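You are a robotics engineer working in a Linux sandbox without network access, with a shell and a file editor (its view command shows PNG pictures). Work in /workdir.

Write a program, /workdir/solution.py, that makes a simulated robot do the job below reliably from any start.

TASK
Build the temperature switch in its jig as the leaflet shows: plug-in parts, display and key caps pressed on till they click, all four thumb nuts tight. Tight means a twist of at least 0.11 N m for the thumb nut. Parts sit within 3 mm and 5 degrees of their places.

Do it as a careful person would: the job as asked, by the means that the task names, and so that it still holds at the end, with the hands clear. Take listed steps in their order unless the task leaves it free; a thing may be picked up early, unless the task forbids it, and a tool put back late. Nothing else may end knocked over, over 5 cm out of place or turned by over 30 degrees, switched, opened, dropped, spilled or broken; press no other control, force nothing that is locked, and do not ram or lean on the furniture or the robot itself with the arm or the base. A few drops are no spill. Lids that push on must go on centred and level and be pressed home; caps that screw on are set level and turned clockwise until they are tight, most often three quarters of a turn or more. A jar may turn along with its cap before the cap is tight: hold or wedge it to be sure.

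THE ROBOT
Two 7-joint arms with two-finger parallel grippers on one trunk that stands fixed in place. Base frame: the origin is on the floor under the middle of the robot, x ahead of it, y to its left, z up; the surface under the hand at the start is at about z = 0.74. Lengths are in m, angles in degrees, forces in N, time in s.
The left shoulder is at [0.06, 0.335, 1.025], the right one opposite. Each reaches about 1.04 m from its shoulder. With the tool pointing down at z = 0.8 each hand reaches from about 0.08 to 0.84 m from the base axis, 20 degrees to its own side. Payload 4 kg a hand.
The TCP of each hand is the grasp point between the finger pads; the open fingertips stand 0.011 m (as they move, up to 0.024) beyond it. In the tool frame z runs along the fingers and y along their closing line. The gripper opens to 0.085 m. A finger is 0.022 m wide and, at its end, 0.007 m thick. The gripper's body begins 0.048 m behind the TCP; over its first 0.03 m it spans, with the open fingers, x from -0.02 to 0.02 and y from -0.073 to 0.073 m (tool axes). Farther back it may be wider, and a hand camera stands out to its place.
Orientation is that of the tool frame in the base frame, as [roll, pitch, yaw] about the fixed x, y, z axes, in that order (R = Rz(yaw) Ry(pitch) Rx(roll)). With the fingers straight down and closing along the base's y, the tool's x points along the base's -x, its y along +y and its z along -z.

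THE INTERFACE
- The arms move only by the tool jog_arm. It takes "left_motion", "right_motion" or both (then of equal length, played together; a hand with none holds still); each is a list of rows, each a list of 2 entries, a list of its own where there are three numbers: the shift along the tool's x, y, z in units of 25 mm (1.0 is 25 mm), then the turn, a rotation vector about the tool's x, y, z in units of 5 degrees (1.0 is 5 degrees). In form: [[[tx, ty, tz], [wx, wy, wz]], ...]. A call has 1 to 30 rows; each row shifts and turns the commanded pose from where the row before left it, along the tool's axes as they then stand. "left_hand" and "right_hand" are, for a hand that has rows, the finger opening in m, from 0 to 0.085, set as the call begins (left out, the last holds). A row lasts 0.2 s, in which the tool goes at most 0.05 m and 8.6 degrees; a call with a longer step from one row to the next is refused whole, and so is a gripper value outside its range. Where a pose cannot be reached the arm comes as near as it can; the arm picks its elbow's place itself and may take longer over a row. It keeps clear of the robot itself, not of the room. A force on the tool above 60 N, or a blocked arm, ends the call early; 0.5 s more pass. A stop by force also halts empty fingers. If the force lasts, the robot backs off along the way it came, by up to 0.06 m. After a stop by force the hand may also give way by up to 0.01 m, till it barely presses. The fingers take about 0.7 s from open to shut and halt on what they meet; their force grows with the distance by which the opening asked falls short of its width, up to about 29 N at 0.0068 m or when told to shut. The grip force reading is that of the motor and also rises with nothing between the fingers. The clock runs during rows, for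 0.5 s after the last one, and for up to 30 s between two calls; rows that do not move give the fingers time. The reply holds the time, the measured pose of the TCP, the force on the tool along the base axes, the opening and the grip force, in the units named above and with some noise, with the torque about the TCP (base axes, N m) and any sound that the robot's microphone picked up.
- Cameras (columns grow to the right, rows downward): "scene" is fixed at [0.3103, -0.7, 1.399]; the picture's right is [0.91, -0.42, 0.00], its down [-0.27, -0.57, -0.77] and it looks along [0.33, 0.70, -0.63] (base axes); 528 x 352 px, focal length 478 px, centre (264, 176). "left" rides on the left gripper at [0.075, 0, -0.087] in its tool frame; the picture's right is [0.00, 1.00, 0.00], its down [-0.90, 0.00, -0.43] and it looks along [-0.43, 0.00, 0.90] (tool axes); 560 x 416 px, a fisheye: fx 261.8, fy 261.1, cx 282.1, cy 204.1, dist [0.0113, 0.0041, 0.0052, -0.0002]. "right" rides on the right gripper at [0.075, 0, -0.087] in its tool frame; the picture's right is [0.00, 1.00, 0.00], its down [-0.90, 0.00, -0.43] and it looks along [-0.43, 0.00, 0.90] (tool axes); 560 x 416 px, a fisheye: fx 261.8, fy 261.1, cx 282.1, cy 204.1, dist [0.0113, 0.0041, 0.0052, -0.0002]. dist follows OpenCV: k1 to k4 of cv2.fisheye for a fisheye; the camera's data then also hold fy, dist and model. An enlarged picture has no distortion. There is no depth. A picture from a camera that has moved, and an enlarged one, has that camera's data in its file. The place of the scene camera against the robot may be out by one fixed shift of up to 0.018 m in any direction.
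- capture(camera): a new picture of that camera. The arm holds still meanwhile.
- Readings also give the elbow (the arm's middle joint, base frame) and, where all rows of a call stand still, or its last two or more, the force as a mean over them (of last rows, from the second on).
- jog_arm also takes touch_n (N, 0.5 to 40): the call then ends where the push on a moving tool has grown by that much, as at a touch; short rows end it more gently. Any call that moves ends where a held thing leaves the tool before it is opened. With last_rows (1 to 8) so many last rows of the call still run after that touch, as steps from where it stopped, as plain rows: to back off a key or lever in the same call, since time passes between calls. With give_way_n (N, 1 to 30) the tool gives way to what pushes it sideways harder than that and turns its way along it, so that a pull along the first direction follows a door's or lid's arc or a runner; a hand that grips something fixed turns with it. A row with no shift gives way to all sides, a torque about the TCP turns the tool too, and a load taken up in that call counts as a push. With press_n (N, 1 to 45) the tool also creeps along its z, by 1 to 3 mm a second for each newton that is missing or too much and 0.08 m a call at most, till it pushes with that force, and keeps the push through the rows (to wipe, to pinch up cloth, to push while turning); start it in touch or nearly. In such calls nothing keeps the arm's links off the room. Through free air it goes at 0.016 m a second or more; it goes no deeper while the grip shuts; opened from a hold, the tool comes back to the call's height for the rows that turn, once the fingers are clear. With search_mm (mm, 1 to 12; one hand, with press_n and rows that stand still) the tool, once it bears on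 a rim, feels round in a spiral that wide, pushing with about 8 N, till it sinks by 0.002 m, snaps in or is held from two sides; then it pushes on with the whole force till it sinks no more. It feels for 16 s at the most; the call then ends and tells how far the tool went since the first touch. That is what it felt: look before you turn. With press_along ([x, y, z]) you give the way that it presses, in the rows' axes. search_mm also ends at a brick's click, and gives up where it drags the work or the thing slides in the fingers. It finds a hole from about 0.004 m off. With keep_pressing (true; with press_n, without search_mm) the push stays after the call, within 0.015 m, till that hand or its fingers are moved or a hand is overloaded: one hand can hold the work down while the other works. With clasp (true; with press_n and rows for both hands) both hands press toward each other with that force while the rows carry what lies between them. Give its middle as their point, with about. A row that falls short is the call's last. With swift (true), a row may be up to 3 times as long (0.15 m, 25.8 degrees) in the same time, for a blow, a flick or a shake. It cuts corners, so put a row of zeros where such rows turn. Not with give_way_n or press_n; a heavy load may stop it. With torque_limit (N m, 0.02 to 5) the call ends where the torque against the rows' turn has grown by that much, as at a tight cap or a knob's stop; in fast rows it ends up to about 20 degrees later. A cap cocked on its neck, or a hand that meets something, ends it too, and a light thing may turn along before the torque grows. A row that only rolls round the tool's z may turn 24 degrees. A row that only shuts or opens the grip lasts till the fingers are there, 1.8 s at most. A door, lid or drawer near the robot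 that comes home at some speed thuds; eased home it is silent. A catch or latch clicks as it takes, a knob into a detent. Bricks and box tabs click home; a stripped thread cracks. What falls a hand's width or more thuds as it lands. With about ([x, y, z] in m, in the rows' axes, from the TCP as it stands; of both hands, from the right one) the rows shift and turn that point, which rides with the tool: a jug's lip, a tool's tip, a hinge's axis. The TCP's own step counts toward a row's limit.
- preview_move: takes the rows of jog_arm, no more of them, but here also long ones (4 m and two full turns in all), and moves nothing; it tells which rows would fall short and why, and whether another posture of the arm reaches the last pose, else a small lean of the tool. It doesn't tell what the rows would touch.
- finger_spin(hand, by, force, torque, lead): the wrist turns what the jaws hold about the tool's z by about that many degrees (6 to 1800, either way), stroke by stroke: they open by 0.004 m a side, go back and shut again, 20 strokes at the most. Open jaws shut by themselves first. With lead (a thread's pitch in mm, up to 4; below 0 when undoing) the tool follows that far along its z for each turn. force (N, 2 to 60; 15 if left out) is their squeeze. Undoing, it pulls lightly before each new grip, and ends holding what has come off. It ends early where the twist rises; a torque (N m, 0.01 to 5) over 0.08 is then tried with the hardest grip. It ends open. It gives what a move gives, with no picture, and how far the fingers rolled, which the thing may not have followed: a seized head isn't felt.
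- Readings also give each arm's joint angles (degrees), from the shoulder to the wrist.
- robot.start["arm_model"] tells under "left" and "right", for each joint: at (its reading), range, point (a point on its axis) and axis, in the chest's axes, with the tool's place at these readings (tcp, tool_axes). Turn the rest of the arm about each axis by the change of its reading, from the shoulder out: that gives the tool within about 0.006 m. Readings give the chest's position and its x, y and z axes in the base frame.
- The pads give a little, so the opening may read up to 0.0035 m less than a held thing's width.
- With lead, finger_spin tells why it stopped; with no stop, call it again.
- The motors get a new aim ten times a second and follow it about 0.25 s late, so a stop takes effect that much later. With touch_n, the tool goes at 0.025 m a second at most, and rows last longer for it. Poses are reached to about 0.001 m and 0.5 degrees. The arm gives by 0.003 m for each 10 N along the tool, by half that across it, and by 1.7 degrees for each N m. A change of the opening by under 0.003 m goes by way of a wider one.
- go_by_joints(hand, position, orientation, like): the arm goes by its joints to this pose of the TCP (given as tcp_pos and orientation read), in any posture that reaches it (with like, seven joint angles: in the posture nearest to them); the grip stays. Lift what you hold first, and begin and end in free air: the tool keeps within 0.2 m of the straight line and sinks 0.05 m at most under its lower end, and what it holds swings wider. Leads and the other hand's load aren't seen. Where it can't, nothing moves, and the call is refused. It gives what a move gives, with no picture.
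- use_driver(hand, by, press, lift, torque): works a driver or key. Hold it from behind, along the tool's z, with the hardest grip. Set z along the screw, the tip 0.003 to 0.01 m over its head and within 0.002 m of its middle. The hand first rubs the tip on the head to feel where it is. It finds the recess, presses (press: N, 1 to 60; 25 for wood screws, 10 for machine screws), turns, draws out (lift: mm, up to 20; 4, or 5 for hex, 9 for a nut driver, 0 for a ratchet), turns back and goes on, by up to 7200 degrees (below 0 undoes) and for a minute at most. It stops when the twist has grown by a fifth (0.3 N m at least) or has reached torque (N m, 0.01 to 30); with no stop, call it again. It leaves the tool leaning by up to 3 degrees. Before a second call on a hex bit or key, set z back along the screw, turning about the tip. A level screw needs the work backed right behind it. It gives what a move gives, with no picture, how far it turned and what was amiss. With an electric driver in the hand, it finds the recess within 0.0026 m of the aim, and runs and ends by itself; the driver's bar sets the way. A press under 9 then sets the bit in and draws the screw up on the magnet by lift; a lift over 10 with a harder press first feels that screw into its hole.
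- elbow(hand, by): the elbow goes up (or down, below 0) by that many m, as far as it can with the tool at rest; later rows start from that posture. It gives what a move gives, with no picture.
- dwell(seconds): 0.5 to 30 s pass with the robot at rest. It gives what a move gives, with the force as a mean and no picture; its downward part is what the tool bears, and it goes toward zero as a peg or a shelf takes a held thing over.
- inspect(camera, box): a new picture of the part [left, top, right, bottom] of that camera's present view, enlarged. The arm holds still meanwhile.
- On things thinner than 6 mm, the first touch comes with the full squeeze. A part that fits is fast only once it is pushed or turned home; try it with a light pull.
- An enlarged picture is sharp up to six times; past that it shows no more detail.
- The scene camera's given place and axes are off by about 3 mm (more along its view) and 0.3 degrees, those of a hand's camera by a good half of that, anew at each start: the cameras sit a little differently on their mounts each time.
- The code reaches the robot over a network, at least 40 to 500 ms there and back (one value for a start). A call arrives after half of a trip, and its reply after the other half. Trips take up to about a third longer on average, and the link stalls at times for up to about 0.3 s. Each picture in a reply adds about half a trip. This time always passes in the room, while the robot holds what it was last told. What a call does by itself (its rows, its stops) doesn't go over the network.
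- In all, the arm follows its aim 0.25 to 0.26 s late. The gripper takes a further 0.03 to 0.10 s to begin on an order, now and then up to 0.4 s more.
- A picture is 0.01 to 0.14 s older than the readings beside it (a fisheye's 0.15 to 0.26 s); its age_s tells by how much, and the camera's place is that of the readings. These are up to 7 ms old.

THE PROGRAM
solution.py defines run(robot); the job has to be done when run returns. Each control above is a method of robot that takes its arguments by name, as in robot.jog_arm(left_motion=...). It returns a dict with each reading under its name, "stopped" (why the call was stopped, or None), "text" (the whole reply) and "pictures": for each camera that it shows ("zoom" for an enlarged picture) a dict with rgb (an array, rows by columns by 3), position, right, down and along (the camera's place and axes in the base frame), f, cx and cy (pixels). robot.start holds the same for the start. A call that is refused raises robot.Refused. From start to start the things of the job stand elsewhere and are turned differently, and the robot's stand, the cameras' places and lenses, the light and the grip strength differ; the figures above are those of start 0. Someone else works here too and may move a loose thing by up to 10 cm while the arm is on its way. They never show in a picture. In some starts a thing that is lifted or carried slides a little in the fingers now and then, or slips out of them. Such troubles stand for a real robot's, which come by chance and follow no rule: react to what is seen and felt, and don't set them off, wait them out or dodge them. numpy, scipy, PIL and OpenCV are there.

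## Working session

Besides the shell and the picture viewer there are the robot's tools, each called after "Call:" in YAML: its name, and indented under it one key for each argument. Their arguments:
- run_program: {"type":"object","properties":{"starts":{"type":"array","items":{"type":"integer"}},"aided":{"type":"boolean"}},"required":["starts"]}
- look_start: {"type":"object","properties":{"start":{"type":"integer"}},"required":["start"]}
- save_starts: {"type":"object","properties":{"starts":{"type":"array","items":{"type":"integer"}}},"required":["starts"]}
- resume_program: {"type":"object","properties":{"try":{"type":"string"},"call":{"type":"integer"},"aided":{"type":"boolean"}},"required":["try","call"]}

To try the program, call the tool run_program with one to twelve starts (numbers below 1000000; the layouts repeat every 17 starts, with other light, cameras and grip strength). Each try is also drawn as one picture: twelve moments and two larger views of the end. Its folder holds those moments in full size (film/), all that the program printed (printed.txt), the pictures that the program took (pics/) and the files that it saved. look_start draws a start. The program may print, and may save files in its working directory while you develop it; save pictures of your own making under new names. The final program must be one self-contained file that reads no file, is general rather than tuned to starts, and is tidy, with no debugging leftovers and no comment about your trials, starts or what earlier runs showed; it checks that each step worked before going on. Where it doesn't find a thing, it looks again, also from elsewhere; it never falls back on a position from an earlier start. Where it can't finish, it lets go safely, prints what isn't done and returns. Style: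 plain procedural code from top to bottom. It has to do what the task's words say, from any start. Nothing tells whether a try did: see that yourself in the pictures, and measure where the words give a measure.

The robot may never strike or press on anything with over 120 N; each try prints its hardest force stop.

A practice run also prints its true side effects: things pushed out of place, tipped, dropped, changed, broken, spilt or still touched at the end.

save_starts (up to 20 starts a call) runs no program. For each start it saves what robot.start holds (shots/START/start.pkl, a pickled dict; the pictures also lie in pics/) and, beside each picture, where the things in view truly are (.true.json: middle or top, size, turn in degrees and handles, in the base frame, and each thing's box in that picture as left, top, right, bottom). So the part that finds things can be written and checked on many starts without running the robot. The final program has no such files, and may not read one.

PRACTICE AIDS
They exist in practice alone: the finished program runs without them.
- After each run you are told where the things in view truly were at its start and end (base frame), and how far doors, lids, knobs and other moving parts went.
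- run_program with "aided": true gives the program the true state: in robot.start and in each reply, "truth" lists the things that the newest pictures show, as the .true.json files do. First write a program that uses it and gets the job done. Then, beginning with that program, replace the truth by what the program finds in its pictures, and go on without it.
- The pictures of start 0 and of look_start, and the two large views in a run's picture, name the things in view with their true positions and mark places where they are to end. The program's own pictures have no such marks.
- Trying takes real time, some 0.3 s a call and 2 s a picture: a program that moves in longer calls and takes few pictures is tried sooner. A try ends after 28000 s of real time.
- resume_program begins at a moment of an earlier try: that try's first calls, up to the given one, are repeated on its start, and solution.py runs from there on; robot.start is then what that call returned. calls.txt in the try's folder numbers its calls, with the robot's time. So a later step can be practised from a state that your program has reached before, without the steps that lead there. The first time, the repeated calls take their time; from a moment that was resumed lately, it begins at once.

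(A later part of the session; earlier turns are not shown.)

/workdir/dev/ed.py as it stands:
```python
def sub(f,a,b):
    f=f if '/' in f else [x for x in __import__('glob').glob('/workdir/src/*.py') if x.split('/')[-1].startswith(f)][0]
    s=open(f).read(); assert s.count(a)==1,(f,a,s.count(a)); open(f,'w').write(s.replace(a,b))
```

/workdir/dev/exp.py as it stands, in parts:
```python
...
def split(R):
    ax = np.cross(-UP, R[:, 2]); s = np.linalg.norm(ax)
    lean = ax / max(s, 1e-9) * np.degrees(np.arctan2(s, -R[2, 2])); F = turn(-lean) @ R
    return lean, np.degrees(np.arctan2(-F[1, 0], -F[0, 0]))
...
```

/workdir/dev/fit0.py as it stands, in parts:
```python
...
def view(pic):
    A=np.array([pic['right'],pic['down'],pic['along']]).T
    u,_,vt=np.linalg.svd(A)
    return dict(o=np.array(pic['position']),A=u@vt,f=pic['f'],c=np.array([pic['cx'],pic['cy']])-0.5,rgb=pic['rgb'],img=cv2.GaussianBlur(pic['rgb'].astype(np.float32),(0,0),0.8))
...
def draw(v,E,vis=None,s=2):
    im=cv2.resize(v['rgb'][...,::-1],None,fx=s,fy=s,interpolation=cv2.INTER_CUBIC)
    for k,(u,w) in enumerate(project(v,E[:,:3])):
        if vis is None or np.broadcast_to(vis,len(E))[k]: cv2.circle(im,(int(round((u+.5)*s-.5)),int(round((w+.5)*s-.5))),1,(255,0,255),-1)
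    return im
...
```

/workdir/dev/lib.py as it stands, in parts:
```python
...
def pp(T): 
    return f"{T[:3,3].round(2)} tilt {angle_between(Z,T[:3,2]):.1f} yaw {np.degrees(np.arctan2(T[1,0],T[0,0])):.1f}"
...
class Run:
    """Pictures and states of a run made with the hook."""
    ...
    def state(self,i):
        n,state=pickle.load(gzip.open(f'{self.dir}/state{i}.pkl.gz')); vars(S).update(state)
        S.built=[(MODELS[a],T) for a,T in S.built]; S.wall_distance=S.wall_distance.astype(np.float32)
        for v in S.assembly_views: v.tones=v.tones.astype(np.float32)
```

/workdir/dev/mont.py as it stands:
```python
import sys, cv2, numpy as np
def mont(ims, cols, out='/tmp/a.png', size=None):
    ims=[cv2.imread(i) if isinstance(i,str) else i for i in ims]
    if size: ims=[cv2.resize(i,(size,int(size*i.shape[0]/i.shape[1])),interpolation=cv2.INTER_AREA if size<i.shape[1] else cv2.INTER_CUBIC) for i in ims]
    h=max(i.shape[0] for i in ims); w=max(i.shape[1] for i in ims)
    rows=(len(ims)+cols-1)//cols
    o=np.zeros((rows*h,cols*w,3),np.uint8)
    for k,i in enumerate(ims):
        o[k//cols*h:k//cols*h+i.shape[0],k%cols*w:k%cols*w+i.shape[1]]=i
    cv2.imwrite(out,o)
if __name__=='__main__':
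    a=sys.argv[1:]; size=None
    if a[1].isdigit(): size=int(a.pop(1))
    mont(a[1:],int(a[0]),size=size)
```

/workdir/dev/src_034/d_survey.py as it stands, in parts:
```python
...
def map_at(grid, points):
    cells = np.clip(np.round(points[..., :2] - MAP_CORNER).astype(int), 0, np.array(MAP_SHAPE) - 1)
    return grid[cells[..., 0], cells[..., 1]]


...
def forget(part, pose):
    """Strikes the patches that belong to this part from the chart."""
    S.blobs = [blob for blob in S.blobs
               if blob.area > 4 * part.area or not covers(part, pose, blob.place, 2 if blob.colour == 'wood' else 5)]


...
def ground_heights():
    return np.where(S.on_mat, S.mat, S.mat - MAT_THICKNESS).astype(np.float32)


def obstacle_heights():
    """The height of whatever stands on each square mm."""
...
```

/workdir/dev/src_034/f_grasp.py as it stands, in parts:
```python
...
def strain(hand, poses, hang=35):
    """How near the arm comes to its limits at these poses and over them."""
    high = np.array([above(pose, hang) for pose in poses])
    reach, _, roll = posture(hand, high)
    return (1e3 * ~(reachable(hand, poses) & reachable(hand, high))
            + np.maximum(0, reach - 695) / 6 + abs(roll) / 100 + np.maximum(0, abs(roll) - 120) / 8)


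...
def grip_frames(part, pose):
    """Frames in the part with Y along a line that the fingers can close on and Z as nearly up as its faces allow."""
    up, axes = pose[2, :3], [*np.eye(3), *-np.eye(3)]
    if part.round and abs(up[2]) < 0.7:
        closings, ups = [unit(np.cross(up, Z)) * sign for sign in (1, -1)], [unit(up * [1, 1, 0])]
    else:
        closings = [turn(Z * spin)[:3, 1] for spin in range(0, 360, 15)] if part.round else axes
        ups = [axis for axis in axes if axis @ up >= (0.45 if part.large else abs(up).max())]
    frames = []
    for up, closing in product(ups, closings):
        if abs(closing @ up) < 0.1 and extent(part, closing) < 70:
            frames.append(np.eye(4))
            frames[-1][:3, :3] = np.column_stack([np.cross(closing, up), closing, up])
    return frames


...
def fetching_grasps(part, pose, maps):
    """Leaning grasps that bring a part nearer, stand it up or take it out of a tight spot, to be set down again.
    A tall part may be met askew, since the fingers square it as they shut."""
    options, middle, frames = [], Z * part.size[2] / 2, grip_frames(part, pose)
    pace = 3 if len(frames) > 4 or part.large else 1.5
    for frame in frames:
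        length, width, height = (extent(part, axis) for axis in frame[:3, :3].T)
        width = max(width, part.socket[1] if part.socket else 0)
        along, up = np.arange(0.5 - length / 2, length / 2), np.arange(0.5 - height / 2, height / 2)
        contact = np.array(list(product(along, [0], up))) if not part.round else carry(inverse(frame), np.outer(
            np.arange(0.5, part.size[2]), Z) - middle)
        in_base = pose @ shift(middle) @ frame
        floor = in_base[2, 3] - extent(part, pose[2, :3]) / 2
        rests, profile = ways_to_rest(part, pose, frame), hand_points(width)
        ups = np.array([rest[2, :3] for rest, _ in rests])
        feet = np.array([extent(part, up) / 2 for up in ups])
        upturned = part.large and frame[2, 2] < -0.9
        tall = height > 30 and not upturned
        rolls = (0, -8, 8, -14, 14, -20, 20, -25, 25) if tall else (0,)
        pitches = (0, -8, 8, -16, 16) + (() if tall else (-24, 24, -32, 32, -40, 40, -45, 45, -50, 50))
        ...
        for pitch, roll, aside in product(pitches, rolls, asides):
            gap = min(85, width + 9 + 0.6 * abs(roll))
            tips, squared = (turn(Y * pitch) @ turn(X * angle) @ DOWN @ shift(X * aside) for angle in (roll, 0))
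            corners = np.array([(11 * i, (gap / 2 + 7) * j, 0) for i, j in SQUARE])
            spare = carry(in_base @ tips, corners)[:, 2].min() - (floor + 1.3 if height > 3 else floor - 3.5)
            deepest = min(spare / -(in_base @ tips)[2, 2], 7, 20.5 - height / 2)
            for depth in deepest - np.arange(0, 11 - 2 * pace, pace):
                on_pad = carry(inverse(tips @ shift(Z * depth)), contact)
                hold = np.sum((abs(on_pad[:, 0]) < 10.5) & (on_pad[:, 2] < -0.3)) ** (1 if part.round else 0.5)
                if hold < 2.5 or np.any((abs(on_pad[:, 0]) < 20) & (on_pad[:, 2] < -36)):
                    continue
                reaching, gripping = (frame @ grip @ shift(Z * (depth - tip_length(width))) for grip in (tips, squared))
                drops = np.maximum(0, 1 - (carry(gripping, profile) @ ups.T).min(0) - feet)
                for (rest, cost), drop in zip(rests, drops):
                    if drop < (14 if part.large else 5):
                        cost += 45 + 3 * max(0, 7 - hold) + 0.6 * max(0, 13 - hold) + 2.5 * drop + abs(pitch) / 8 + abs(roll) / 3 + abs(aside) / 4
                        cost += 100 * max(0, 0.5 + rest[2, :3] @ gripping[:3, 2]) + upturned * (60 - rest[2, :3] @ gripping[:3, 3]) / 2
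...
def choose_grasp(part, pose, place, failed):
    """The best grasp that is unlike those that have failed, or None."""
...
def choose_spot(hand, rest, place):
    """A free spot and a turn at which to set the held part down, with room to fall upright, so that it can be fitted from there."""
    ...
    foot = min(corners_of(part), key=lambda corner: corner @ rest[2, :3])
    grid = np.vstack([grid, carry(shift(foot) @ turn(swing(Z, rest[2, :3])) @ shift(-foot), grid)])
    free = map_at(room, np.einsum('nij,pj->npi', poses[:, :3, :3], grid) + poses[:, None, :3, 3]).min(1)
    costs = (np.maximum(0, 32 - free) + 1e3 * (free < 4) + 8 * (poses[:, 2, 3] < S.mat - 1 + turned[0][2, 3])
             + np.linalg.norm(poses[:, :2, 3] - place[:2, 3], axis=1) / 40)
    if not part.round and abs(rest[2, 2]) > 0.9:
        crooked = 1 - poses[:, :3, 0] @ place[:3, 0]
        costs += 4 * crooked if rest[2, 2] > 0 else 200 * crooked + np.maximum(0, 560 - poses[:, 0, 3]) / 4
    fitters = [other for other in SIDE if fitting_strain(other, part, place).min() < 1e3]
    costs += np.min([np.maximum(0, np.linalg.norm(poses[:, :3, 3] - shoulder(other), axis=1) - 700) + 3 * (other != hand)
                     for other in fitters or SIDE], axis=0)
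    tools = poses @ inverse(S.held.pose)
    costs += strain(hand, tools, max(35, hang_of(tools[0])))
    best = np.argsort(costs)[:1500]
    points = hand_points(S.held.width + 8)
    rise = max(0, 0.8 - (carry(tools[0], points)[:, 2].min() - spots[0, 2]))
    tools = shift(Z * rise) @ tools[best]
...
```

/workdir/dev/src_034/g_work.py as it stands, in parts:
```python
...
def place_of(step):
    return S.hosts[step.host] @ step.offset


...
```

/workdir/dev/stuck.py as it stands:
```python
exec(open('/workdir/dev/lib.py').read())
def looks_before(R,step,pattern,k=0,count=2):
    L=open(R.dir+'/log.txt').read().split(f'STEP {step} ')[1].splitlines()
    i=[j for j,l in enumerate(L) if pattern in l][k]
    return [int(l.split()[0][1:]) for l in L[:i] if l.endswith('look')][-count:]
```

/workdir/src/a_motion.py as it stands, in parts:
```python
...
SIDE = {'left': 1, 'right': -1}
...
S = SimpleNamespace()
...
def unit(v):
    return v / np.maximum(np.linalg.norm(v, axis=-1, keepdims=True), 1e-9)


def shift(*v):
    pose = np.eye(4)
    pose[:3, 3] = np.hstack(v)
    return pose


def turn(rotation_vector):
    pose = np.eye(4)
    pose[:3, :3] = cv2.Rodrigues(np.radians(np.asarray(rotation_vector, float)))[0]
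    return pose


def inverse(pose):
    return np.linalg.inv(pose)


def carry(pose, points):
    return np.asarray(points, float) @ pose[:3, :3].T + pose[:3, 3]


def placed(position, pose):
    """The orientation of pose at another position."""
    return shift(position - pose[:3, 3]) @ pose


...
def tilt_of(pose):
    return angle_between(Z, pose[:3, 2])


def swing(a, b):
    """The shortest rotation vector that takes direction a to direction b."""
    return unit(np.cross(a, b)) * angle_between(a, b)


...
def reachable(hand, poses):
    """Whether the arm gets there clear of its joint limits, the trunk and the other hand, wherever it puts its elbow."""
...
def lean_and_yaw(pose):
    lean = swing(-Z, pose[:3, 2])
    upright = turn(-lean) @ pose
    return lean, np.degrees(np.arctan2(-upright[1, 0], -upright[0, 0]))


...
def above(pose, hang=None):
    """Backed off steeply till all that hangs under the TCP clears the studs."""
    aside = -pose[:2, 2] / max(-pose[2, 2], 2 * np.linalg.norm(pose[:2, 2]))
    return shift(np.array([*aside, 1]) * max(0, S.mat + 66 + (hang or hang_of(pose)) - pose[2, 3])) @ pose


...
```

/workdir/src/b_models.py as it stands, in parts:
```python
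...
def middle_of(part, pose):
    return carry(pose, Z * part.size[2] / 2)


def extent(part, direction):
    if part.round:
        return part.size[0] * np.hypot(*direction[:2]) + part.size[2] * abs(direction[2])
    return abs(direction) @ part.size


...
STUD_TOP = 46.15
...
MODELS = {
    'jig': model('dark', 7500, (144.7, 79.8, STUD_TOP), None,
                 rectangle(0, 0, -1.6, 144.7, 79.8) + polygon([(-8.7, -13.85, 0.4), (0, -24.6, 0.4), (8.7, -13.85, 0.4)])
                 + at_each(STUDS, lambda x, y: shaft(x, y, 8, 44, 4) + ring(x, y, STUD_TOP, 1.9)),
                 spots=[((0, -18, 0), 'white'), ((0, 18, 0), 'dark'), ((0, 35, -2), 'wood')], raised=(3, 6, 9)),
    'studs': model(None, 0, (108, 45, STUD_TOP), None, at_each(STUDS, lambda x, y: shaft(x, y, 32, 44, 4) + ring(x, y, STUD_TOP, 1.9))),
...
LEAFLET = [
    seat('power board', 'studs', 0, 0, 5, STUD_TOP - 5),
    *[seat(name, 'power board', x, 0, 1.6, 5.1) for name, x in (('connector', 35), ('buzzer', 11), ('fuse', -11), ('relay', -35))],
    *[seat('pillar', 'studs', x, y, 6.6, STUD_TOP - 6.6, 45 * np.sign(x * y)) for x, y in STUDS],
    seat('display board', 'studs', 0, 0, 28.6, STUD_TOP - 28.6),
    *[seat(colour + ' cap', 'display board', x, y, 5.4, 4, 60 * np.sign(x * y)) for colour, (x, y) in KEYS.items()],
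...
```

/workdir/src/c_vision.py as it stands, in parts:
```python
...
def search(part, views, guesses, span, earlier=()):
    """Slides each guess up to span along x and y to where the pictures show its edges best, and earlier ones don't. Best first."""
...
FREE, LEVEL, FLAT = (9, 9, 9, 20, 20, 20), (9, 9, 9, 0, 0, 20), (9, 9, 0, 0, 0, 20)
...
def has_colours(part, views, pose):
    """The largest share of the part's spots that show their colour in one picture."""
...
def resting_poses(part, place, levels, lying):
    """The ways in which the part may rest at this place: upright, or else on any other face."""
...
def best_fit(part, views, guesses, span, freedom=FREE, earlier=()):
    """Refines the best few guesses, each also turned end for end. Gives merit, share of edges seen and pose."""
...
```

View /tmp/a.png

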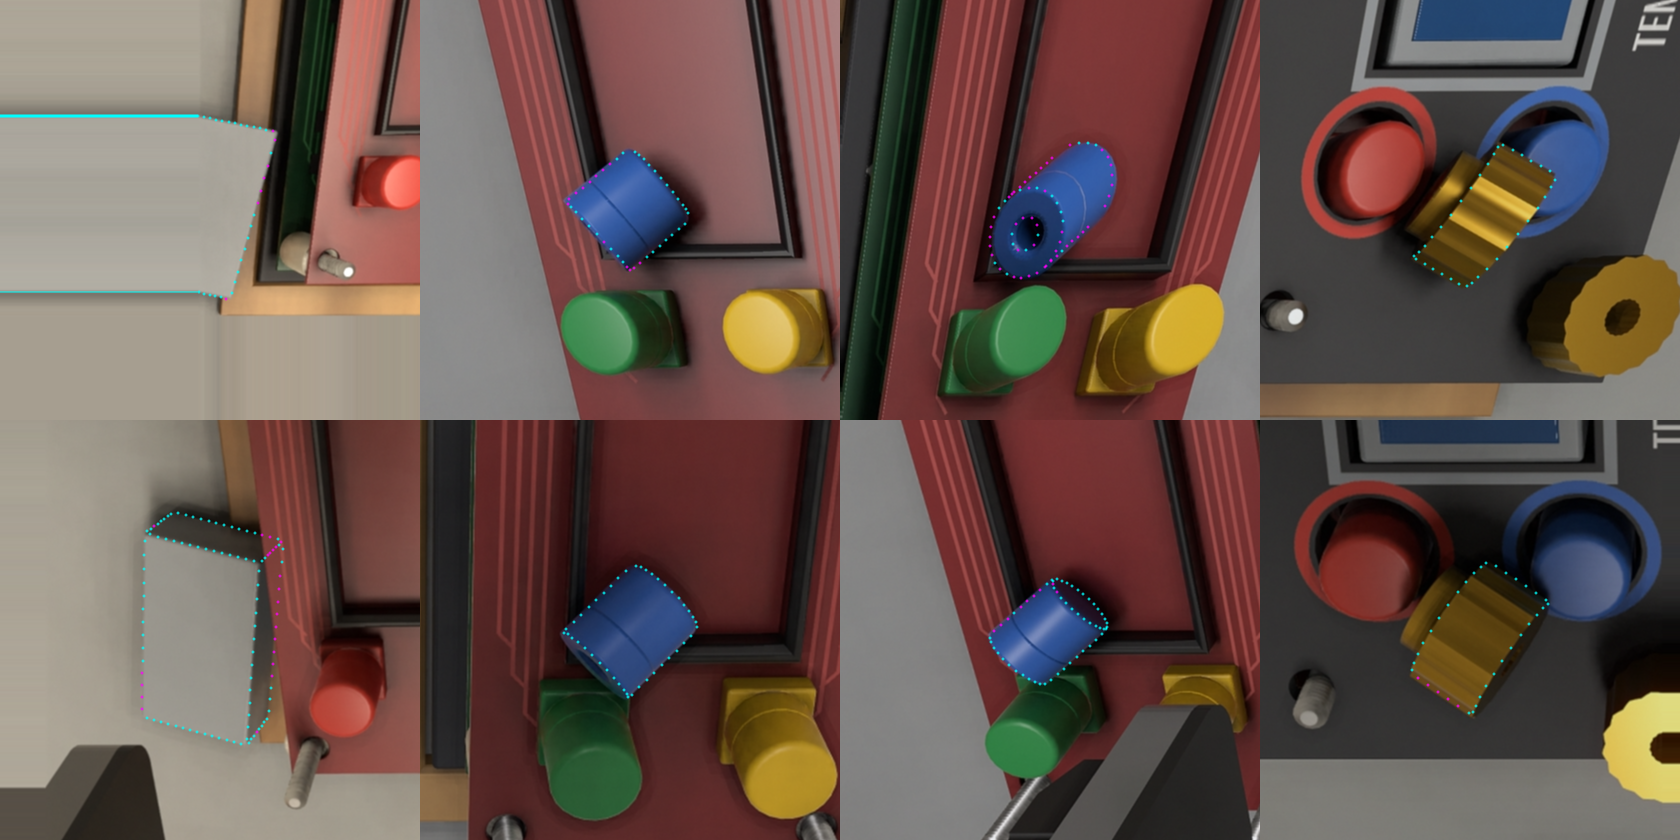

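```bash
cd /workdir; cat dev/t21.py | head -40; cat dev/t23.py | head -40; for s in "35 13" "1 13"; do set -- $s; echo "=== start $1 step $2"; awk "/^STEP $2 /,/^END $2 /" runs/034_start$1/log.txt | grep -v '^    #' | grep -v identify | cut -c1-200 | tail -22; done
```

```text
exec(open('/workdir/dev/lib.py').read())
def P(p,tilt,yaw,ax=X): return shift(p)@turn(Z*yaw)@turn(ax*tilt)
def tp(T):
    l,y=lean_and_yaw(T); return f"{T[:3,3].round(1)} lean {l[:2].round(1)} yaw {y:.1f}"
for name,step,pn,pose in (('027_start44',9,'display board',P([635.28,-9.7,757.86],15.6,-72.5)),('027_start44',9,'display board',P([635.28,-9.7,757.86],-15.6,-72.5)),('027_start44',9,'display board',P([531.9,-97.2,759.66],179.3,89.1)),('027_start44',9,'display board',P([506.9,-97.2,759.66],179.3,89.1)),('027_start44',9,'display board',P([694.39,-323.35,759.83],179.6,119.5)),('027_start44',9,'display board',P([623.58,-114.19,774.33],65,-90.6)),('027_start44',9,'display board',P([623.58,-114.19,774.33],-65,-90.6)),('024_start46',15,'cover',P([588.92,55.13,773.16],14.2,-89.6,Y)),('024_start46',15,'cover',P([588.92,55.13,773.16],-14.2,-89.6,Y)),
   ('024_start4',15,'cover',P([404.68,-39.17,769.58],89.9,93.6)),('024_start4',15,'cover',P([444.68,-39.17,769.58],-89.9,93.6)),('024_start4',15,'cover',P([430,-39.17,781],180,93.6)),
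   ('024_start10',0,'power board',P([590.67,-79.87,776.74],131.7,90)),('024_start10',0,'power board',P([590.67,-79.87,776.74],-131.7,90)),
   ('024_start10',0,'power board',P([590.67,-79.87,776.74],48,90)),('024_start10',0,'power board',P([590.67,-79.87,776.74],-48,90)),
   ('024_start13',9,'display board',P([644.9,32.16,753.97],6.6,-88.7)),('024_start13',9,'display board',P([644.9,32.16,753.97],-6.6,-88.7)),('024_start49',9,'display board',P([421.2,59.2,739.9],0,-88.7))):
    R=Run(name); R.state(step); part=MODELS[pn]; st=LEAFLET[step]; t=time.time()
    g=choose_grasp(part,pose,place_of(st),[])
    print(name,pn,pp(pose),'->',None if g is None else f"{g.hand} {g.cost:.0f} w{g.width:.1f} gap{g.gap:.0f} {tp(g.pose@inverse(g.reach))} rest {None if g.rest is None else g.rest[2,:3]}",f'{time.time()-t:.1f}s')
    if g is not None and g.rest is not None:
        S.held=SimpleNamespace(part=part,pose=g.held,width=g.width); forget(part,pose); T,rise=choose_spot(g.hand,g.rest,place_of(st)); print('      spot',tp(T),round(rise,1),strain(g.hand,T[None]),'hang',round(hang_of(T)),round(hang_between(T,g.pose@inverse(g.reach))),'held',pp(g.held)); S.held=None
exec(open('/workdir/dev/lib.py').read())
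def P(p,tilt,yaw,ax=X): return shift(p)@turn(Z*yaw)@turn(ax*tilt)
def tp(T):
    l,y=lean_and_yaw(T); return f"{T[:3,3].round(1)} lean {l[:2].round(1)} yaw {y:.1f}"
for name,step,pn,pose in [('024_start4',15,'cover',P(p,180,y)) for p,y in (([430,-39.17,781],93.6),([698,-60,792],80),([602,327,792],0),([557,-348,792],124),([500,100,792],30))]+[('027_start44',9,'display board',P([531.9,-97.2,759.66],179.3,89.1)),('027_start44',9,'display board',P([694.39,-323.35,759.83],179.6,119.5))]:
    R=Run(name); R.state(step); S.blobs=[b for b in S.blobs if b.area<3000]; part=MODELS[pn]; st=LEAFLET[step]; t=time.time()
    g=choose_grasp(part,pose,place_of(st),[])
    if g is None: G=fetching_grasps(part,pose,obstacle_maps()); print(len(G), min([x.cost for x in G],default=0))
    print(name,pn,pp(pose),'->',None if g is None else f"{g.hand} {g.cost:.0f} w{g.width:.1f} gap{g.gap:.0f} {tp(g.pose@inverse(g.reach))} rest {None if g.rest is None else g.rest[2,:3]}",f'{time.time()-t:.1f}s')
    if g is not None and g.rest is not None:
        S.held=SimpleNamespace(part=part,pose=g.held,width=g.width); forget(part,pose); T,rise=choose_spot(g.hand,g.rest,place_of(st)); print('      spot',tp(T),round(rise,1),strain(g.hand,T[None]),'hang',round(hang_of(T)),round(hang_between(T,g.pose@inverse(g.reach))),'held',pp(g.held)); S.held=None
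=== start 35 step 13
  choose_spot [1.1s] [580.04 339.97 777.47] lean [-0. -0.] yaw 150.0 rise 0.0
  examine [2.5s] red cap -> red cap [585.3  336.63 756.45] tilt 91.8 yaw -120.1 TRUE [('key cap', [-0.2, 0.4, -0.3], -119.0, 92)]
  choose_grasp [0.6s] left cost 195.6 FETCH up [-0.07  1.    0.  ] gap 20 w 10.8 [579.61 339.94 777.77] lean [-0.9 -1.5] yaw 149.7
  pick_up [0.0s] True share 0.86 [ 5.84  0.   20.76] tilt 90.0 yaw 90.0
  choose_spot [0.9s] [580.07 339.96 777.06] lean [ 0. -0.] yaw 150.0 rise 0.0
  examine [2.8s] red cap -> red cap [584.79 337.   756.47] tilt 92.9 yaw -119.6 TRUE [('key cap', [0.3, 0.1, -0.2], -119.0, 92)]
  choose_grasp [0.7s] left cost 195.6 FETCH up [-0.06  1.    0.  ] gap 20 w 10.8 [578.72 340.47 777.76] lean [-1.4 -2.5] yaw 150.2
  pick_up [0.1s] True share 0.85 [ 5.95  0.   21.45] tilt 90.0 yaw 90.0
  choose_spot [1.1s] [579.98 340.01 777.75] lean [0. 0.] yaw 150.0 rise 0.0
  examine [3.1s] red cap -> red cap [585.7  338.63 756.62] tilt 92.8 yaw -121.0 TRUE [('key cap', [-0.6, 0.3, -0.3], -121.0, 91)]
  choose_grasp [0.8s] left cost 195.6 FETCH up [0.05 1.   0.  ] gap 20 w 10.8 [579.73 342.2  777.91] lean [-1.4 -2.4] yaw 149.2
  pick_up [0.1s] True share 0.83 [ 5.9   0.   22.13] tilt 90.0 yaw 90.0
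  choose_spot [1.1s] [580.02 339.99 778.43] lean [ 0. -0.] yaw 150.0 rise 0.0
  examine [3.2s] red cap -> red cap [584.21 337.78 756.61] tilt 92.5 yaw 57.4 TRUE [('key cap', [-0.1, 0.2, -0.4], -120.0, 91)]
  choose_grasp [0.8s] left cost 195.6 FETCH up [-0.68 -0.73  0.  ] gap 20 w 10.8 [578.28 341.24 777.91] lean [-1.3 -2.2] yaw 149.7
  pick_up [0.1s] True share 0.83 [ 6.73  0.   21.4 ] tilt 90.0 yaw -90.0
  choose_spot [1.2s] [579.3 340.4 777.7] lean [-0.  0.] yaw 150.0 rise 0.0
  examine [3.4s] red cap -> red cap [584.69 336.69 756.54] tilt 92.6 yaw -119.8 TRUE [('key cap', [-0.6, 0.3, -0.3], -120.0, 91)]
  choose_grasp [0.8s] left cost 195.6 FETCH up [-0.07  1.    0.  ] gap 20 w 10.8 [578.71 340.15 777.84] lean [-1.3 -2.3] yaw 150.0
  pick_up [0.1s] True share 0.82 [ 6.35  0.   21.3 ] tilt 90.0 yaw 90.0
  choose_spot [1.3s] [579.63 340.21 777.6 ] lean [ 0. -0.] yaw 150.0 rise 0.0
END 13 red cap False
=== start 1 step 13
  examine [3.3s] red cap -> red cap [648.81 254.15 756.05] tilt 91.6 yaw -113.7 TRUE [('key cap', [-0.4, 0.5, 0.1], -123.0, 92)]
  choose_grasp [0.6s] left cost 516.2 FETCH up [-0.05  1.    0.  ] gap 20 w 10.8 [637.82 258.99 780.46] lean [ 5.8 13.2] yaw 156.2
  pick_up [0.1s] False share 0.86 
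  examine [3.8s] red cap -> red cap [648.94 253.97 756.4 ] tilt 93.8 yaw -114.1 TRUE [('key cap', [-0.5, 0.7, -0.0], -123.0, 92)]
  choose_grasp [0.8s] left cost 569.1 FETCH up [0.1 1.  0. ] gap 20 w 10.8 [631.2  261.76 777.66] lean [-1.5 -3.5] yaw 156.3
  pick_up [0.1s] False share 0.86 
  examine [3.3s] red cap -> red cap [649.06 254.05 756.59] tilt 95.1 yaw -118.6 TRUE [('key cap', [-0.6, 0.6, -0.1], -123.0, 92)]
  choose_grasp [0.8s] left cost 609.5 FETCH up [0.73 0.69 0.  ] gap 20 w 10.8 [636.66 259.39 780.02] lean [ 4.3 10. ] yaw 156.7
  pick_up [0.1s] False share 0.86 
  examine [3.2s] red cap -> red cap [638.21 258.72 755.93] tilt 87.6 yaw 62.3 TRUE [('key cap', [-0.6, 0.7, -0.2], -123.0, 92)]
  choose_grasp [0.7s] left cost 596.5 FETCH up [-0.84  0.55  0.  ] gap 20 w 10.8 [631.77 261.59 779.23] lean [-1.  -2.2] yaw 155.9
  pick_up [0.1s] False share 0.86 
  examine [3.8s] red cap -> red cap [649.12 254.03 756.94] tilt 95.6 yaw 60.6 TRUE [('key cap', [-0.7, 0.6, -0.4], -123.0, 92)]
  choose_grasp [0.8s] left cost 629.7 FETCH up [-0.69 -0.72  0.  ] gap 20 w 10.8 [639.6  258.28 780.76] lean [ 7.5 16.8] yaw 155.9
  pick_up [0.1s] False share 0.85 
  examine [3.8s] red cap -> red cap [648.84 254.04 756.31] tilt 90.4 yaw -113.7 TRUE [('key cap', [-0.4, 0.6, -0.3], -123.0, 92)]
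  choose_grasp [0.8s] left cost 621.9 FETCH up [0.07 1.   0.  ] gap 20 w 10.8 [641.01 257.48 781.08] lean [ -6.6 -15. ] yaw 156.3
  pick_up [0.1s] False share 0.88 
  examine [3.6s] red cap -> red cap [651.43 253.33 756.54] tilt 92.6 yaw 63.1 TRUE [('key cap', [-0.0, 0.3, -0.3], -123.0, 92)]
  choose_grasp [0.8s] left cost 710.8 FETCH up [-0.77 -0.64  0.  ] gap 20 w 10.8 [645.71 255.86 780.69] lean [ 5.4 12.3] yaw 156.1
  pick_up [0.1s] False share 0.85 
END 13 red cap False
```

```bash
cd /workdir; cat > /tmp/e.py <<'E'
exec(open('/workdir/dev/ed.py').read())
sub('f_',"closings, ups = [unit(np.cross(up, Z)) * sign for sign in (1, -1)], [unit(up * [1, 1, 0])]",
 "closings, ups = [axis * sign for axis in (unit(np.cross(up, Z)), Z) for sign in (1, -1)], [unit(up * [1, 1, 0])]")
sub('f_',"""        contact = np.array(list(product(along, [0], up))) if not part.round else carry(inverse(frame), np.outer(
            np.arange(0.5, part.size[2]), Z) - middle)
""","""        on_curve = part.round and frame[2, 1] ** 2 < 0.5
        contact = np.outer(np.arange(0.5, part.size[2]) - middle[2], frame[2, :3]) if on_curve else np.array(list(product(along, [0], up)))
""")
sub('f_',"** (1 if part.round else 0.5)","** (1 if on_curve else 0.5)")
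sub('f_',"""    fitters = [other for""","""    if abs(rest[2, 2]) < 0.7:
        way = -unit(Z + rest[2, :3])
        regrips = [poses @ shift(-20 * way) @ turn(swing(Z, way)) @ turn(Z * spin) for spin in (0, 180)]
        costs += 200 * ~np.any([reachable(other, regrip) & reachable(other, above(regrip[0], 35) @ inverse(regrip[0]) @ regrip)
                                for other, regrip in product(SIDE, regrips)], axis=0)
    fitters = [other for""")
E
python3 /tmp/e.py
python3 - <<'E'
exec(open('/workdir/dev/ed.py').read())
sub('f_',"""        costs += 200 * ~np.any([reachable(other, regrip) & reachable(other, above(regrip[0], 35) @ inverse(regrip[0]) @ regrip)
                                for other, regrip in product(SIDE, regrips)], axis=0)
""","""        costs += np.min([strain(other, regrip) for other, regrip in product(SIDE, regrips)], axis=0) / 5
""")
E
cat > dev/t28.py <<'E'
"""simulate chains of fetches offline"""
exec(open('/workdir/dev/lib.py').read())
def P(p,tilt,yaw,ax=X): return shift(p)@turn(Z*yaw)@turn(ax*tilt)
def tp(T):
    l,y=lean_and_yaw(T); return f"{T[:3,3].round(1)} lean {l[:2].round(1)} yaw {y:.1f}"
def settle_pose(part,T):
    up=T[2,:3]; c=[a for a in (*np.eye(3),*-np.eye(3))] if not part.round else [Z,-Z,unit(up*[1,1,0])]
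    a=max(c,key=lambda a:a@up); m=middle_of(part,T); Rr=turn(swing(T[:3,:3]@a,Z))@placed(0*Z,T)
    g=map_at(ground_heights(),m)
    return shift(m[:2],g+extent(part,Rr[2,:3])/2)@Rr@shift(-Z*part.size[2]/2)
def chain(name,step,pose,verbose=True):
    R=Run(name); R.state(step); st=LEAFLET[step]; part=MODELS[st.name]
    for k in range(6):
        t=time.time(); g=choose_grasp(part,pose,place_of(st),[])
        if verbose: print('  ',st.name,pp(pose),'->',None if g is None else f"{g.hand} {g.cost:.0f} w{g.width:.1f} {tp(g.pose@inverse(g.reach))} rest {None if g.rest is None else g.rest[2,:3]}",f'{time.time()-t:.1f}s')
        if g is None: return 'none'
        if g.rest is None: return k
        S.held=SimpleNamespace(part=part,pose=g.held,width=g.width); forget(part,pose); t=time.time(); T,rise=choose_spot(g.hand,g.rest,place_of(st)); S.held=None; S.working=g.hand
        if verbose: print('        spot',tp(T),round(rise,1),f'{time.time()-t:.1f}s')
        pose=settle_pose(part,T@g.held)
    return 'loop'
if __name__=='__main__':
  for name,step,pose in [('034_start35',13,P([585.3,336.6,756.45],91.8,-30)),('034_start35',13,P([585.3,336.6,756.45],91.8,150)),('034_start35',13,P([585.3,336.6,756.45],91.8,60)),('034_start35',13,P([585.3,336.6,756.45],91.8,-120)),('034_start1',13,P([648.8,254.1,756.3],92,-123)),('034_start1',13,P([648.8,254.1,756.3],92,-33)),('034_start49',14,P([637.06,111.66,764.39],169,-100.4))]:
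    print(name); print(chain(name,step,pose))
E
python3 dev/t28.py
```

```text
034_start35
   red cap [585.3  336.6  756.45] tilt 91.8 yaw -30.0 -> left 57 w10.8 [578.2 324.3 777.5] lean [ 8.5 -4.9] yaw 60.0 rest [0.   0.34 0.94] 2.3s
        spot [520.  197.6 772.8] lean [-62.   0.] yaw 90.0 0 1.3s
   red cap [520.  180.  750.9] tilt 0.0 yaw -0.0 -> left 1 w10.8 [520.  180.  778.9] lean [ 0. -0.] yaw 135.0 rest None 0.0s
1
034_start35
   red cap [585.3  336.6  756.45] tilt 91.8 yaw 150.0 -> left 57 w10.8 [592.4 348.9 777.5] lean [-8.5  4.9] yaw -120.0 rest [0.   0.34 0.94] 2.3s
        spot [520.  197.6 772.8] lean [-62.   0.] yaw 90.0 0 1.2s
   red cap [520.  180.  750.9] tilt 0.0 yaw -0.0 -> left 1 w10.8 [520.  180.  778.9] lean [ 0. -0.] yaw 135.0 rest None 0.1s
1
034_start35
   red cap [585.3  336.6  756.45] tilt 91.8 yaw 60.0 -> left 57 w10.8 [597.6 329.5 777.5] lean [4.9 8.5] yaw 150.0 rest [0.   0.34 0.94] 2.4s
        spot [520.  197.6 772.8] lean [-62.   0.] yaw 90.0 0 1.3s
   red cap [520.  180.  750.9] tilt 0.0 yaw -0.0 -> left 1 w10.8 [520.  180.  778.9] lean [ 0. -0.] yaw 135.0 rest None 0.1s
1
034_start35
   red cap [585.3  336.6  756.45] tilt 91.8 yaw -120.0 -> left 196 w10.8 [579.6 339.9 776.3] lean [-0.9 -1.6] yaw 150.0 rest [0. 1. 0.] 2.3s
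        spot [660.  120.  776.3] lean [ 0. -0.] yaw 180.0 0 1.6s
   red cap [665.92 120.   756.3 ] tilt 90.0 yaw -90.0 -> left 60 w10.8 [652.5 120.  777.5] lean [-0. -8.] yaw -0.0 rest [0.   0.34 0.94] 2.4s
        spot [520.  197.3 772.6] lean [-62.   0.] yaw 90.0 0.0 1.3s
   red cap [520.  180.  750.9] tilt 0.0 yaw -0.0 -> left 1 w10.8 [520.  180.  778.9] lean [ 0. -0.] yaw 135.0 rest None 0.1s
2
034_start1
   red cap [648.8 254.1 756.3] tilt 92.0 yaw -123.0 -> left 219 w11.8 [644.1 259.5 785.1] lean [ 5.6 -6. ] yaw -122.9 rest [0. 1. 0.] 2.1s
        spot [601.9 339.5 785.2] lean [-2.1 -7.7] yaw 165.0 0 1.7s
   red cap [598.47 334.28 756.2 ] tilt 90.0 yaw 165.0 -> left 58 w10.8 [601.9 347.3 777.4] lean [-7.7  2.1] yaw -105.0 rest [0.   0.34 0.94] 2.3s
        spot [520.  197.3 772.5] lean [-62.   0.] yaw 90.0 0.0 1.2s
   red cap [520.  180.  750.8] tilt 0.0 yaw -0.0 -> left 1 w10.8 [520.  180.  778.8] lean [ 0. -0.] yaw 135.0 rest None 0.1s
2
034_start1
   red cap [648.8 254.1 756.3] tilt 92.0 yaw -33.0 -> left 218 w11.8 [646.7 247.2 785.1] lean [-2.7 -7.8] yaw 146.9 rest [0. 1. 0.] 2.4s
        spot [601.7 339.  785.2] lean [-4.  -6.9] yaw 150.0 0 1.6s
   red cap [602.96 345.13 756.2 ] tilt 90.0 yaw -30.0 -> left 58 w10.8 [596.2 333.5 777.4] lean [ 6.9 -4. ] yaw 60.0 rest [-0.    0.34  0.94] 2.6s
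        spot [520.  197.3 772.5] lean [-62.   0.] yaw 90.0 0.0 1.2s
   red cap [520.  180.  750.8] tilt 0.0 yaw -0.0 -> left 1 w10.8 [520.  180.  778.8] lean [ 0. -0.] yaw 135.0 rest None 0.1s
2
034_start49
   display [637.06 111.66 764.39] tilt 169.0 yaw -100.4 -> right 274 w44.0 [638.4 111.4 782.1] lean [-0.9 -4.9] yaw -10.4 rest [ 0.    0.98 -0.17] 3.5s
        spot [560.  -62.7 774.2] lean [64. -0.] yaw -90.0 4.8 1.7s
   display [560.   -45.77 762.6 ] tilt 90.0 yaw 180.0 -> right 52 w44.0 [560.  -32.9 782.1] lean [-16.   0.] yaw -90.0 rest [0.   0.34 0.94] 4.0s
        spot [564.1 -75.3 773.5] lean [52.2 14. ] yaw -75.0 0 1.3s
   display [560.  -60.  750.6] tilt 0.0 yaw -165.0 -> right 1 w24.0 [560.  -60.  780.2] lean [-0. -0.] yaw -165.0 rest None 0.0s
2
```

```bash
cd /workdir; cat /tmp/t25b.txt | cut -c1-170
```

```text
034_start1 10 green cap was green cap 0.85 | now 0.86 old 0.20 0.23 [566.2   39.49 786.91] tilt 2.3 yaw 1.2 [('key cap', np.float64(0.6))]
034_start1 10 green cap was green cap 0.73 | now 0.71 old 0.23 0.24 [566.2   39.47 786.65] tilt 1.1 yaw -35.5 [('key cap', np.float64(0.7))]
034_start1 11 yellow cap was yellow cap 0.65 | now 0.52 old 0.30 0.35 [606.46  39.78 763.69] tilt 80.1 yaw 177.3 []
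034_start1 11 yellow cap was yellow cap 0.72 | now 0.73 old 0.21 0.26 [593.64  87.07 792.62] tilt 89.5 yaw -90.5 [('key cap', np.float64(0.8))]
034_start1 12 blue cap was blue cap 0.75 | now 0.73 old 0.33 0.34 [582.16  96.49 790.43] tilt 4.5 yaw -10.4 [('key cap', np.float64(0.7))]
034_start1 13 red cap was red cap 0.53 | now 0.52 old 0.31 0.37 [604.91  93.75 778.83] tilt 96.6 yaw -85.1 []
034_start1 13 red cap was red cap 0.55 | now 0.54 old 0.28 0.31 [599.66 112.08 767.91] tilt 90.8 yaw -89.4 []
034_start10 1 connector was connector 0.65 | now 0.48 old 0.26 0.25 [ 585.21 -104.08  789.53] tilt 165.7 yaw -90.2 []
034_start10 1 connector was connector 0.66 | now 0.63 old 0.26 0.46 [ 590.37 -116.36  773.6 ] tilt 176.4 yaw 90.6 []
034_start13 5 pillar was pillar 0.88 | now 0.88 old 0.15 0.15 [628.13 -34.51 755.1 ] tilt 0.3 yaw 13.4 [('board pillar', np.float64(0.5))]
034_start13 6 pillar was pillar 0.79 | now 0.78 old 0.18 0.20 [581.06  75.16 784.94] tilt 179.9 yaw 34.2 [('board pillar', np.float64(1.1))]
034_start13 7 pillar was pillar 0.82 | now 0.82 old 0.22 0.23 [602.23  72.48 763.66] tilt 0.2 yaw 169.5 [('board pillar', np.float64(0.7))]
034_start13 8 pillar was pillar 0.83 | now 0.82 old 0.15 0.16 [554.52 -45.42 754.31] tilt 0.5 yaw -156.0 [('board pillar', np.float64(0.9))]
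```

```bash
cd /workdir; cat > dev/t29.py <<'E'
exec(open('/workdir/dev/t28.py').read().split("if __name__")[0])
g=np.random.default_rng(1)
for it in range(22):
    name=g.choice(['033_start53','033_start55','033_start62','033_start58','033_start64']); step=int(g.choice([1,2,3,4,5,10,12,14,16]))
    R=Run(name); R.state(step); part=MODELS[LEAFLET[step].name]; H=obstacle_heights(); G=ground_heights()
    room=cv2.distanceTransform((H<G+1).astype(np.uint8),cv2.DIST_L2,5)
    while True:
        p=np.array([g.uniform(430,790),g.uniform(-330,330),0])
        if map_at(room,p)>part.size.max()/2+6 and map_at(S.wall_distance,p)>40: break
    poses=resting_poses(part,p,[map_at(G,p)],True); pose=poses[g.integers(len(poses))]
    print(name,LEAFLET[step].name,pp(pose),chain(name,step,pose,False),flush=True)
E
timeout 570 python3 dev/t29.py; tail -n +14 /tmp/t25b.txt | cut -c1-170
```

```text
033_start62 pillar [ 781.69 -229.35  755.9 ] tilt 90.0 yaw -60.0 2
033_start64 fuse [437.14 175.88 749.3 ] tilt 90.0 yaw -162.0 1
033_start64 pillar [483.76 -54.42 744.8 ] tilt 90.0 yaw -30.0 loop
033_start55 pillar [ 689.19 -146.08  755.8 ] tilt 90.0 yaw 96.0 loop
033_start62 pillar [695.4   37.26 755.9 ] tilt 90.0 yaw -24.0 loop
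033_start55 blue cap [774.38  14.09 756.2 ] tilt 90.0 yaw 54.0 2
033_start55 buzzer [647.63 268.56 756.75] tilt 90.0 yaw 156.0 1
033_start53 blue cap [ 596.59 -294.64  756.1 ] tilt 90.0 yaw -168.0 1
033_start62 green cap [742.36  63.75 756.3 ] tilt 90.0 yaw -66.0 1
033_start55 relay [ 713.35 -203.53  767.5 ] tilt 180.0 yaw 66.0 2
033_start62 display [ 501.94 -281.07  762.9 ] tilt 90.0 yaw 32.0 1
033_start64 blue cap [749.96 -14.57 756.2 ] tilt 90.0 yaw -48.0 1
033_start58 fuse [441.5   97.12 749.2 ] tilt 90.0 yaw 96.0 1
033_start58 relay [ 776.92 -230.65  767.4 ] tilt 180.0 yaw 60.0 2
033_start53 pillar [757.6  -60.53 755.7 ] tilt 90.0 yaw -150.0 1
033_start62 nut [727.08 259.91 758.4 ] tilt 90.0 yaw 6.0 1
033_start53 green cap [521.88 182.01 756.1 ] tilt 90.0 yaw -36.0 1
033_start55 display [452.58 214.82 751.35] tilt 180.0 yaw 56.0 2
033_start62 buzzer [ 681.93 -218.99  756.85] tilt 90.0 yaw -156.0 1
033_start55 pillar [468.13  98.89 744.8 ] tilt 90.0 yaw 0.0 loop
033_start58 relay [581.85 250.06 760.15] tilt 90.0 yaw -156.0 1
033_start58 connector [500.67 327.45 766.6 ] tilt 180.0 yaw 18.0 2
034_start13 9 display board was display board 0.76 | now 0.76 old 0.23 0.23 [580.67  26.9  792.35] tilt 17.7 yaw -93.1 [('display board', np.float64(4.1))]
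034_start13 10 green cap was connector 0.50 | now 0.00 old 0.32 0.33 [592.72 -19.49 750.6 ] tilt 0.0 yaw 0.0 []
034_start13 11 yellow cap was yellow cap 0.60 | now 0.60 old 0.26 0.29 [599.07   7.67 811.39] tilt 88.7 yaw 2.5 []
034_start13 11 yellow cap was yellow cap 0.51 | now 0.50 old 0.32 0.44 [612.27 -15.17 761.58] tilt 86.1 yaw -178.8 []
034_start13 12 blue cap was relay 0.55 | now 0.64 old 0.18 0.17 [596.73  54.76 795.89] tilt 113.4 yaw 104.6 [('key cap', np.float64(0.7))]
034_start13 12 blue cap was relay 0.56 | now 0.66 old 0.20 0.20 [586.84  49.98 791.77] tilt 72.9 yaw 116.0 [('key cap', np.float64(0.7))]
034_start13 13 red cap was red cap 0.61 | now 0.60 old 0.22 0.24 [609.67  62.36 768.49] tilt 85.9 yaw -88.3 []
034_start13 14 display was display 0.71 | now 0.54 old 0.30 0.37 [603.96  30.8  782.08] tilt 142.9 yaw -90.2 []
034_start13 14 display was display 0.64 | now 0.51 old 0.22 0.28 [594.1   24.5  763.27] tilt 95.2 yaw -90.2 [('power board', np.float64(5.7))]
034_start13 16 nut was nut 0.70 | now 0.71 old 0.19 0.20 [627.94 -49.01 755.15] tilt 0.5 yaw 8.2 []
034_start13 18 nut was yellow cap 0.62 | now 0.52 old 0.14 0.14 [596.8   61.8  809.63] tilt 129.4 yaw -43.6 []
034_start35 1 connector was connector 0.62 | now 0.50 old 0.18 0.21 [585.3   21.56 794.87] tilt 173.4 yaw 90.0 []
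034_start35 1 connector was connector 0.64 | now 0.55 old 0.24 0.23 [587.25  35.61 803.18] tilt 178.9 yaw -89.7 []
034_start35 2 buzzer was buzzer 0.60 | now 0.60 old 0.43 0.56 [584.39  79.66 760.69] tilt 90.3 yaw 89.8 [('power board', np.float64(11.7))]
034_start35 2 buzzer was buzzer 0.70 | now 0.70 old 0.21 0.25 [589.75 104.07 778.69] tilt 177.9 yaw 175.3 [('buzzer', np.float64(0.2))]
034_start35 3 fuse was fuse 0.84 | now 0.83 old 0.26 0.37 [593.75  89.98 764.13] tilt 1.0 yaw 90.3 [('blade fuse', np.float64(0.2))]
034_start35 5 pillar was pillar 0.87 | now 0.87 old 0.15 0.16 [599.87   1.48 754.78] tilt 0.2 yaw -36.6 [('board pillar', np.float64(0.6))]
034_start35 6 pillar was pillar 0.88 | now 0.88 old 0.13 0.13 [555.2  113.31 755.03] tilt 0.1 yaw 146.6 [('board pillar', np.float64(0.4))]
```

```bash
cd /workdir; pkill -f t25.py; cat > /tmp/v.py <<'E'
exec(open('/workdir/dev/stuck.py').read())
ims=[]
R=Run('034_start13'); R.state(14); part=MODELS['display']
vs=[R.view(n) for n in looks_before(R,14,'identify',1,2)]
L=[l for l in open(R.dir+'/log.txt').read().split('STEP 14 ')[1].splitlines() if 'identify' in l or 'DROP' in l]; print('\n'.join(L[:5]))
place=np.array(L[2].split(' at [')[1].split(']')[0].split(),float)
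levels=np.arange(S.mat,S.jig[2,3]+STUD_TOP+2,3)
G=resting_poses(part,place,levels,True)
for e in ((),S.assembly_views):
    r=search(part,vs,G,14,e)
    print([(round(float(s)),middle_of(part,p).round(0).tolist(),round(tilt_of(p))) for s,p in r[:8]])
    b=best_fit(part,vs,G,14,FREE,e); print(b[:2],pp(b[2]),middle_of(part,b[2]),has_colours(part,vs,b[2]))
    for v in vs: ims.append(draw(v,[(part,b[2])],1.0,420))
print([(t['name'],t['centre'],t.get('tilt')) for t in vs[0].truth if 'display m' in t['name']])
cv2.imwrite('/tmp/a.png',np.hstack(ims))
E
python3 /tmp/v.py
```

```text
  identify [6.0s] ['relay', 'display', 'blue cap'] 2v at [ 559.79 -124.04  759.6 ] -> display 0.77 [ 560.76 -122.9   750.83] tilt 0.3 yaw -177.0
  DROP display [-9.05 16.71] first 5
  identify [30.4s] ['relay', 'display', 'blue cap'] 2v at [581.86  35.49 802.75] -> display 0.71 [585.46  30.34 801.68] tilt 89.7 yaw -90.1
  identify [64.1s] ['relay', 'display', 'blue cap'] 4v at [581.86  35.49 802.75] -> display 0.64 [585.2   30.2  801.34] tilt 89.9 yaw -90.4
  identify [4.5s] ['relay', 'display', 'blue cap'] 2v at [ 679.55 -159.69  760.5 ] -> display 0.84 [ 678.69 -159.21  750.75] tilt 0.3 yaw -120.3
[(121, [589.0, 29.0, 796.0], 90), (121, [589.0, 29.0, 796.0], 90), (121, [593.0, 30.0, 802.0], 90), (121, [593.0, 30.0, 802.0], 90), (115, [594.0, 29.0, 805.0], 90), (115, [594.0, 29.0, 805.0], 90), (114, [592.0, 31.0, 802.0], 90), (114, [592.0, 31.0, 802.0], 90)]
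(np.float64(114.60967068559981), np.float64(0.6668032453326543)) [596.99  30.38 801.81] tilt 90.1 yaw -90.1 [591.22  30.39 801.8 ] 1.0
[(168, [589.0, 27.0, 766.0], 90), (168, [589.0, 27.0, 766.0], 90), (166, [589.0, 29.0, 796.0], 90), (166, [589.0, 29.0, 796.0], 90), (165, [589.0, 27.0, 766.0], 90), (165, [589.0, 27.0, 766.0], 90), (164, [587.0, 26.0, 763.0], 90), (164, [587.0, 26.0, 763.0], 90)]
(np.float64(30.040799347005702), np.float64(0.47806603651542834)) [583.12  28.62 795.47] tilt 88.9 yaw -87.7 [588.88  28.86 795.58] 1.0
[('display module', [0.591, 0.03, 0.802], 90)]
```

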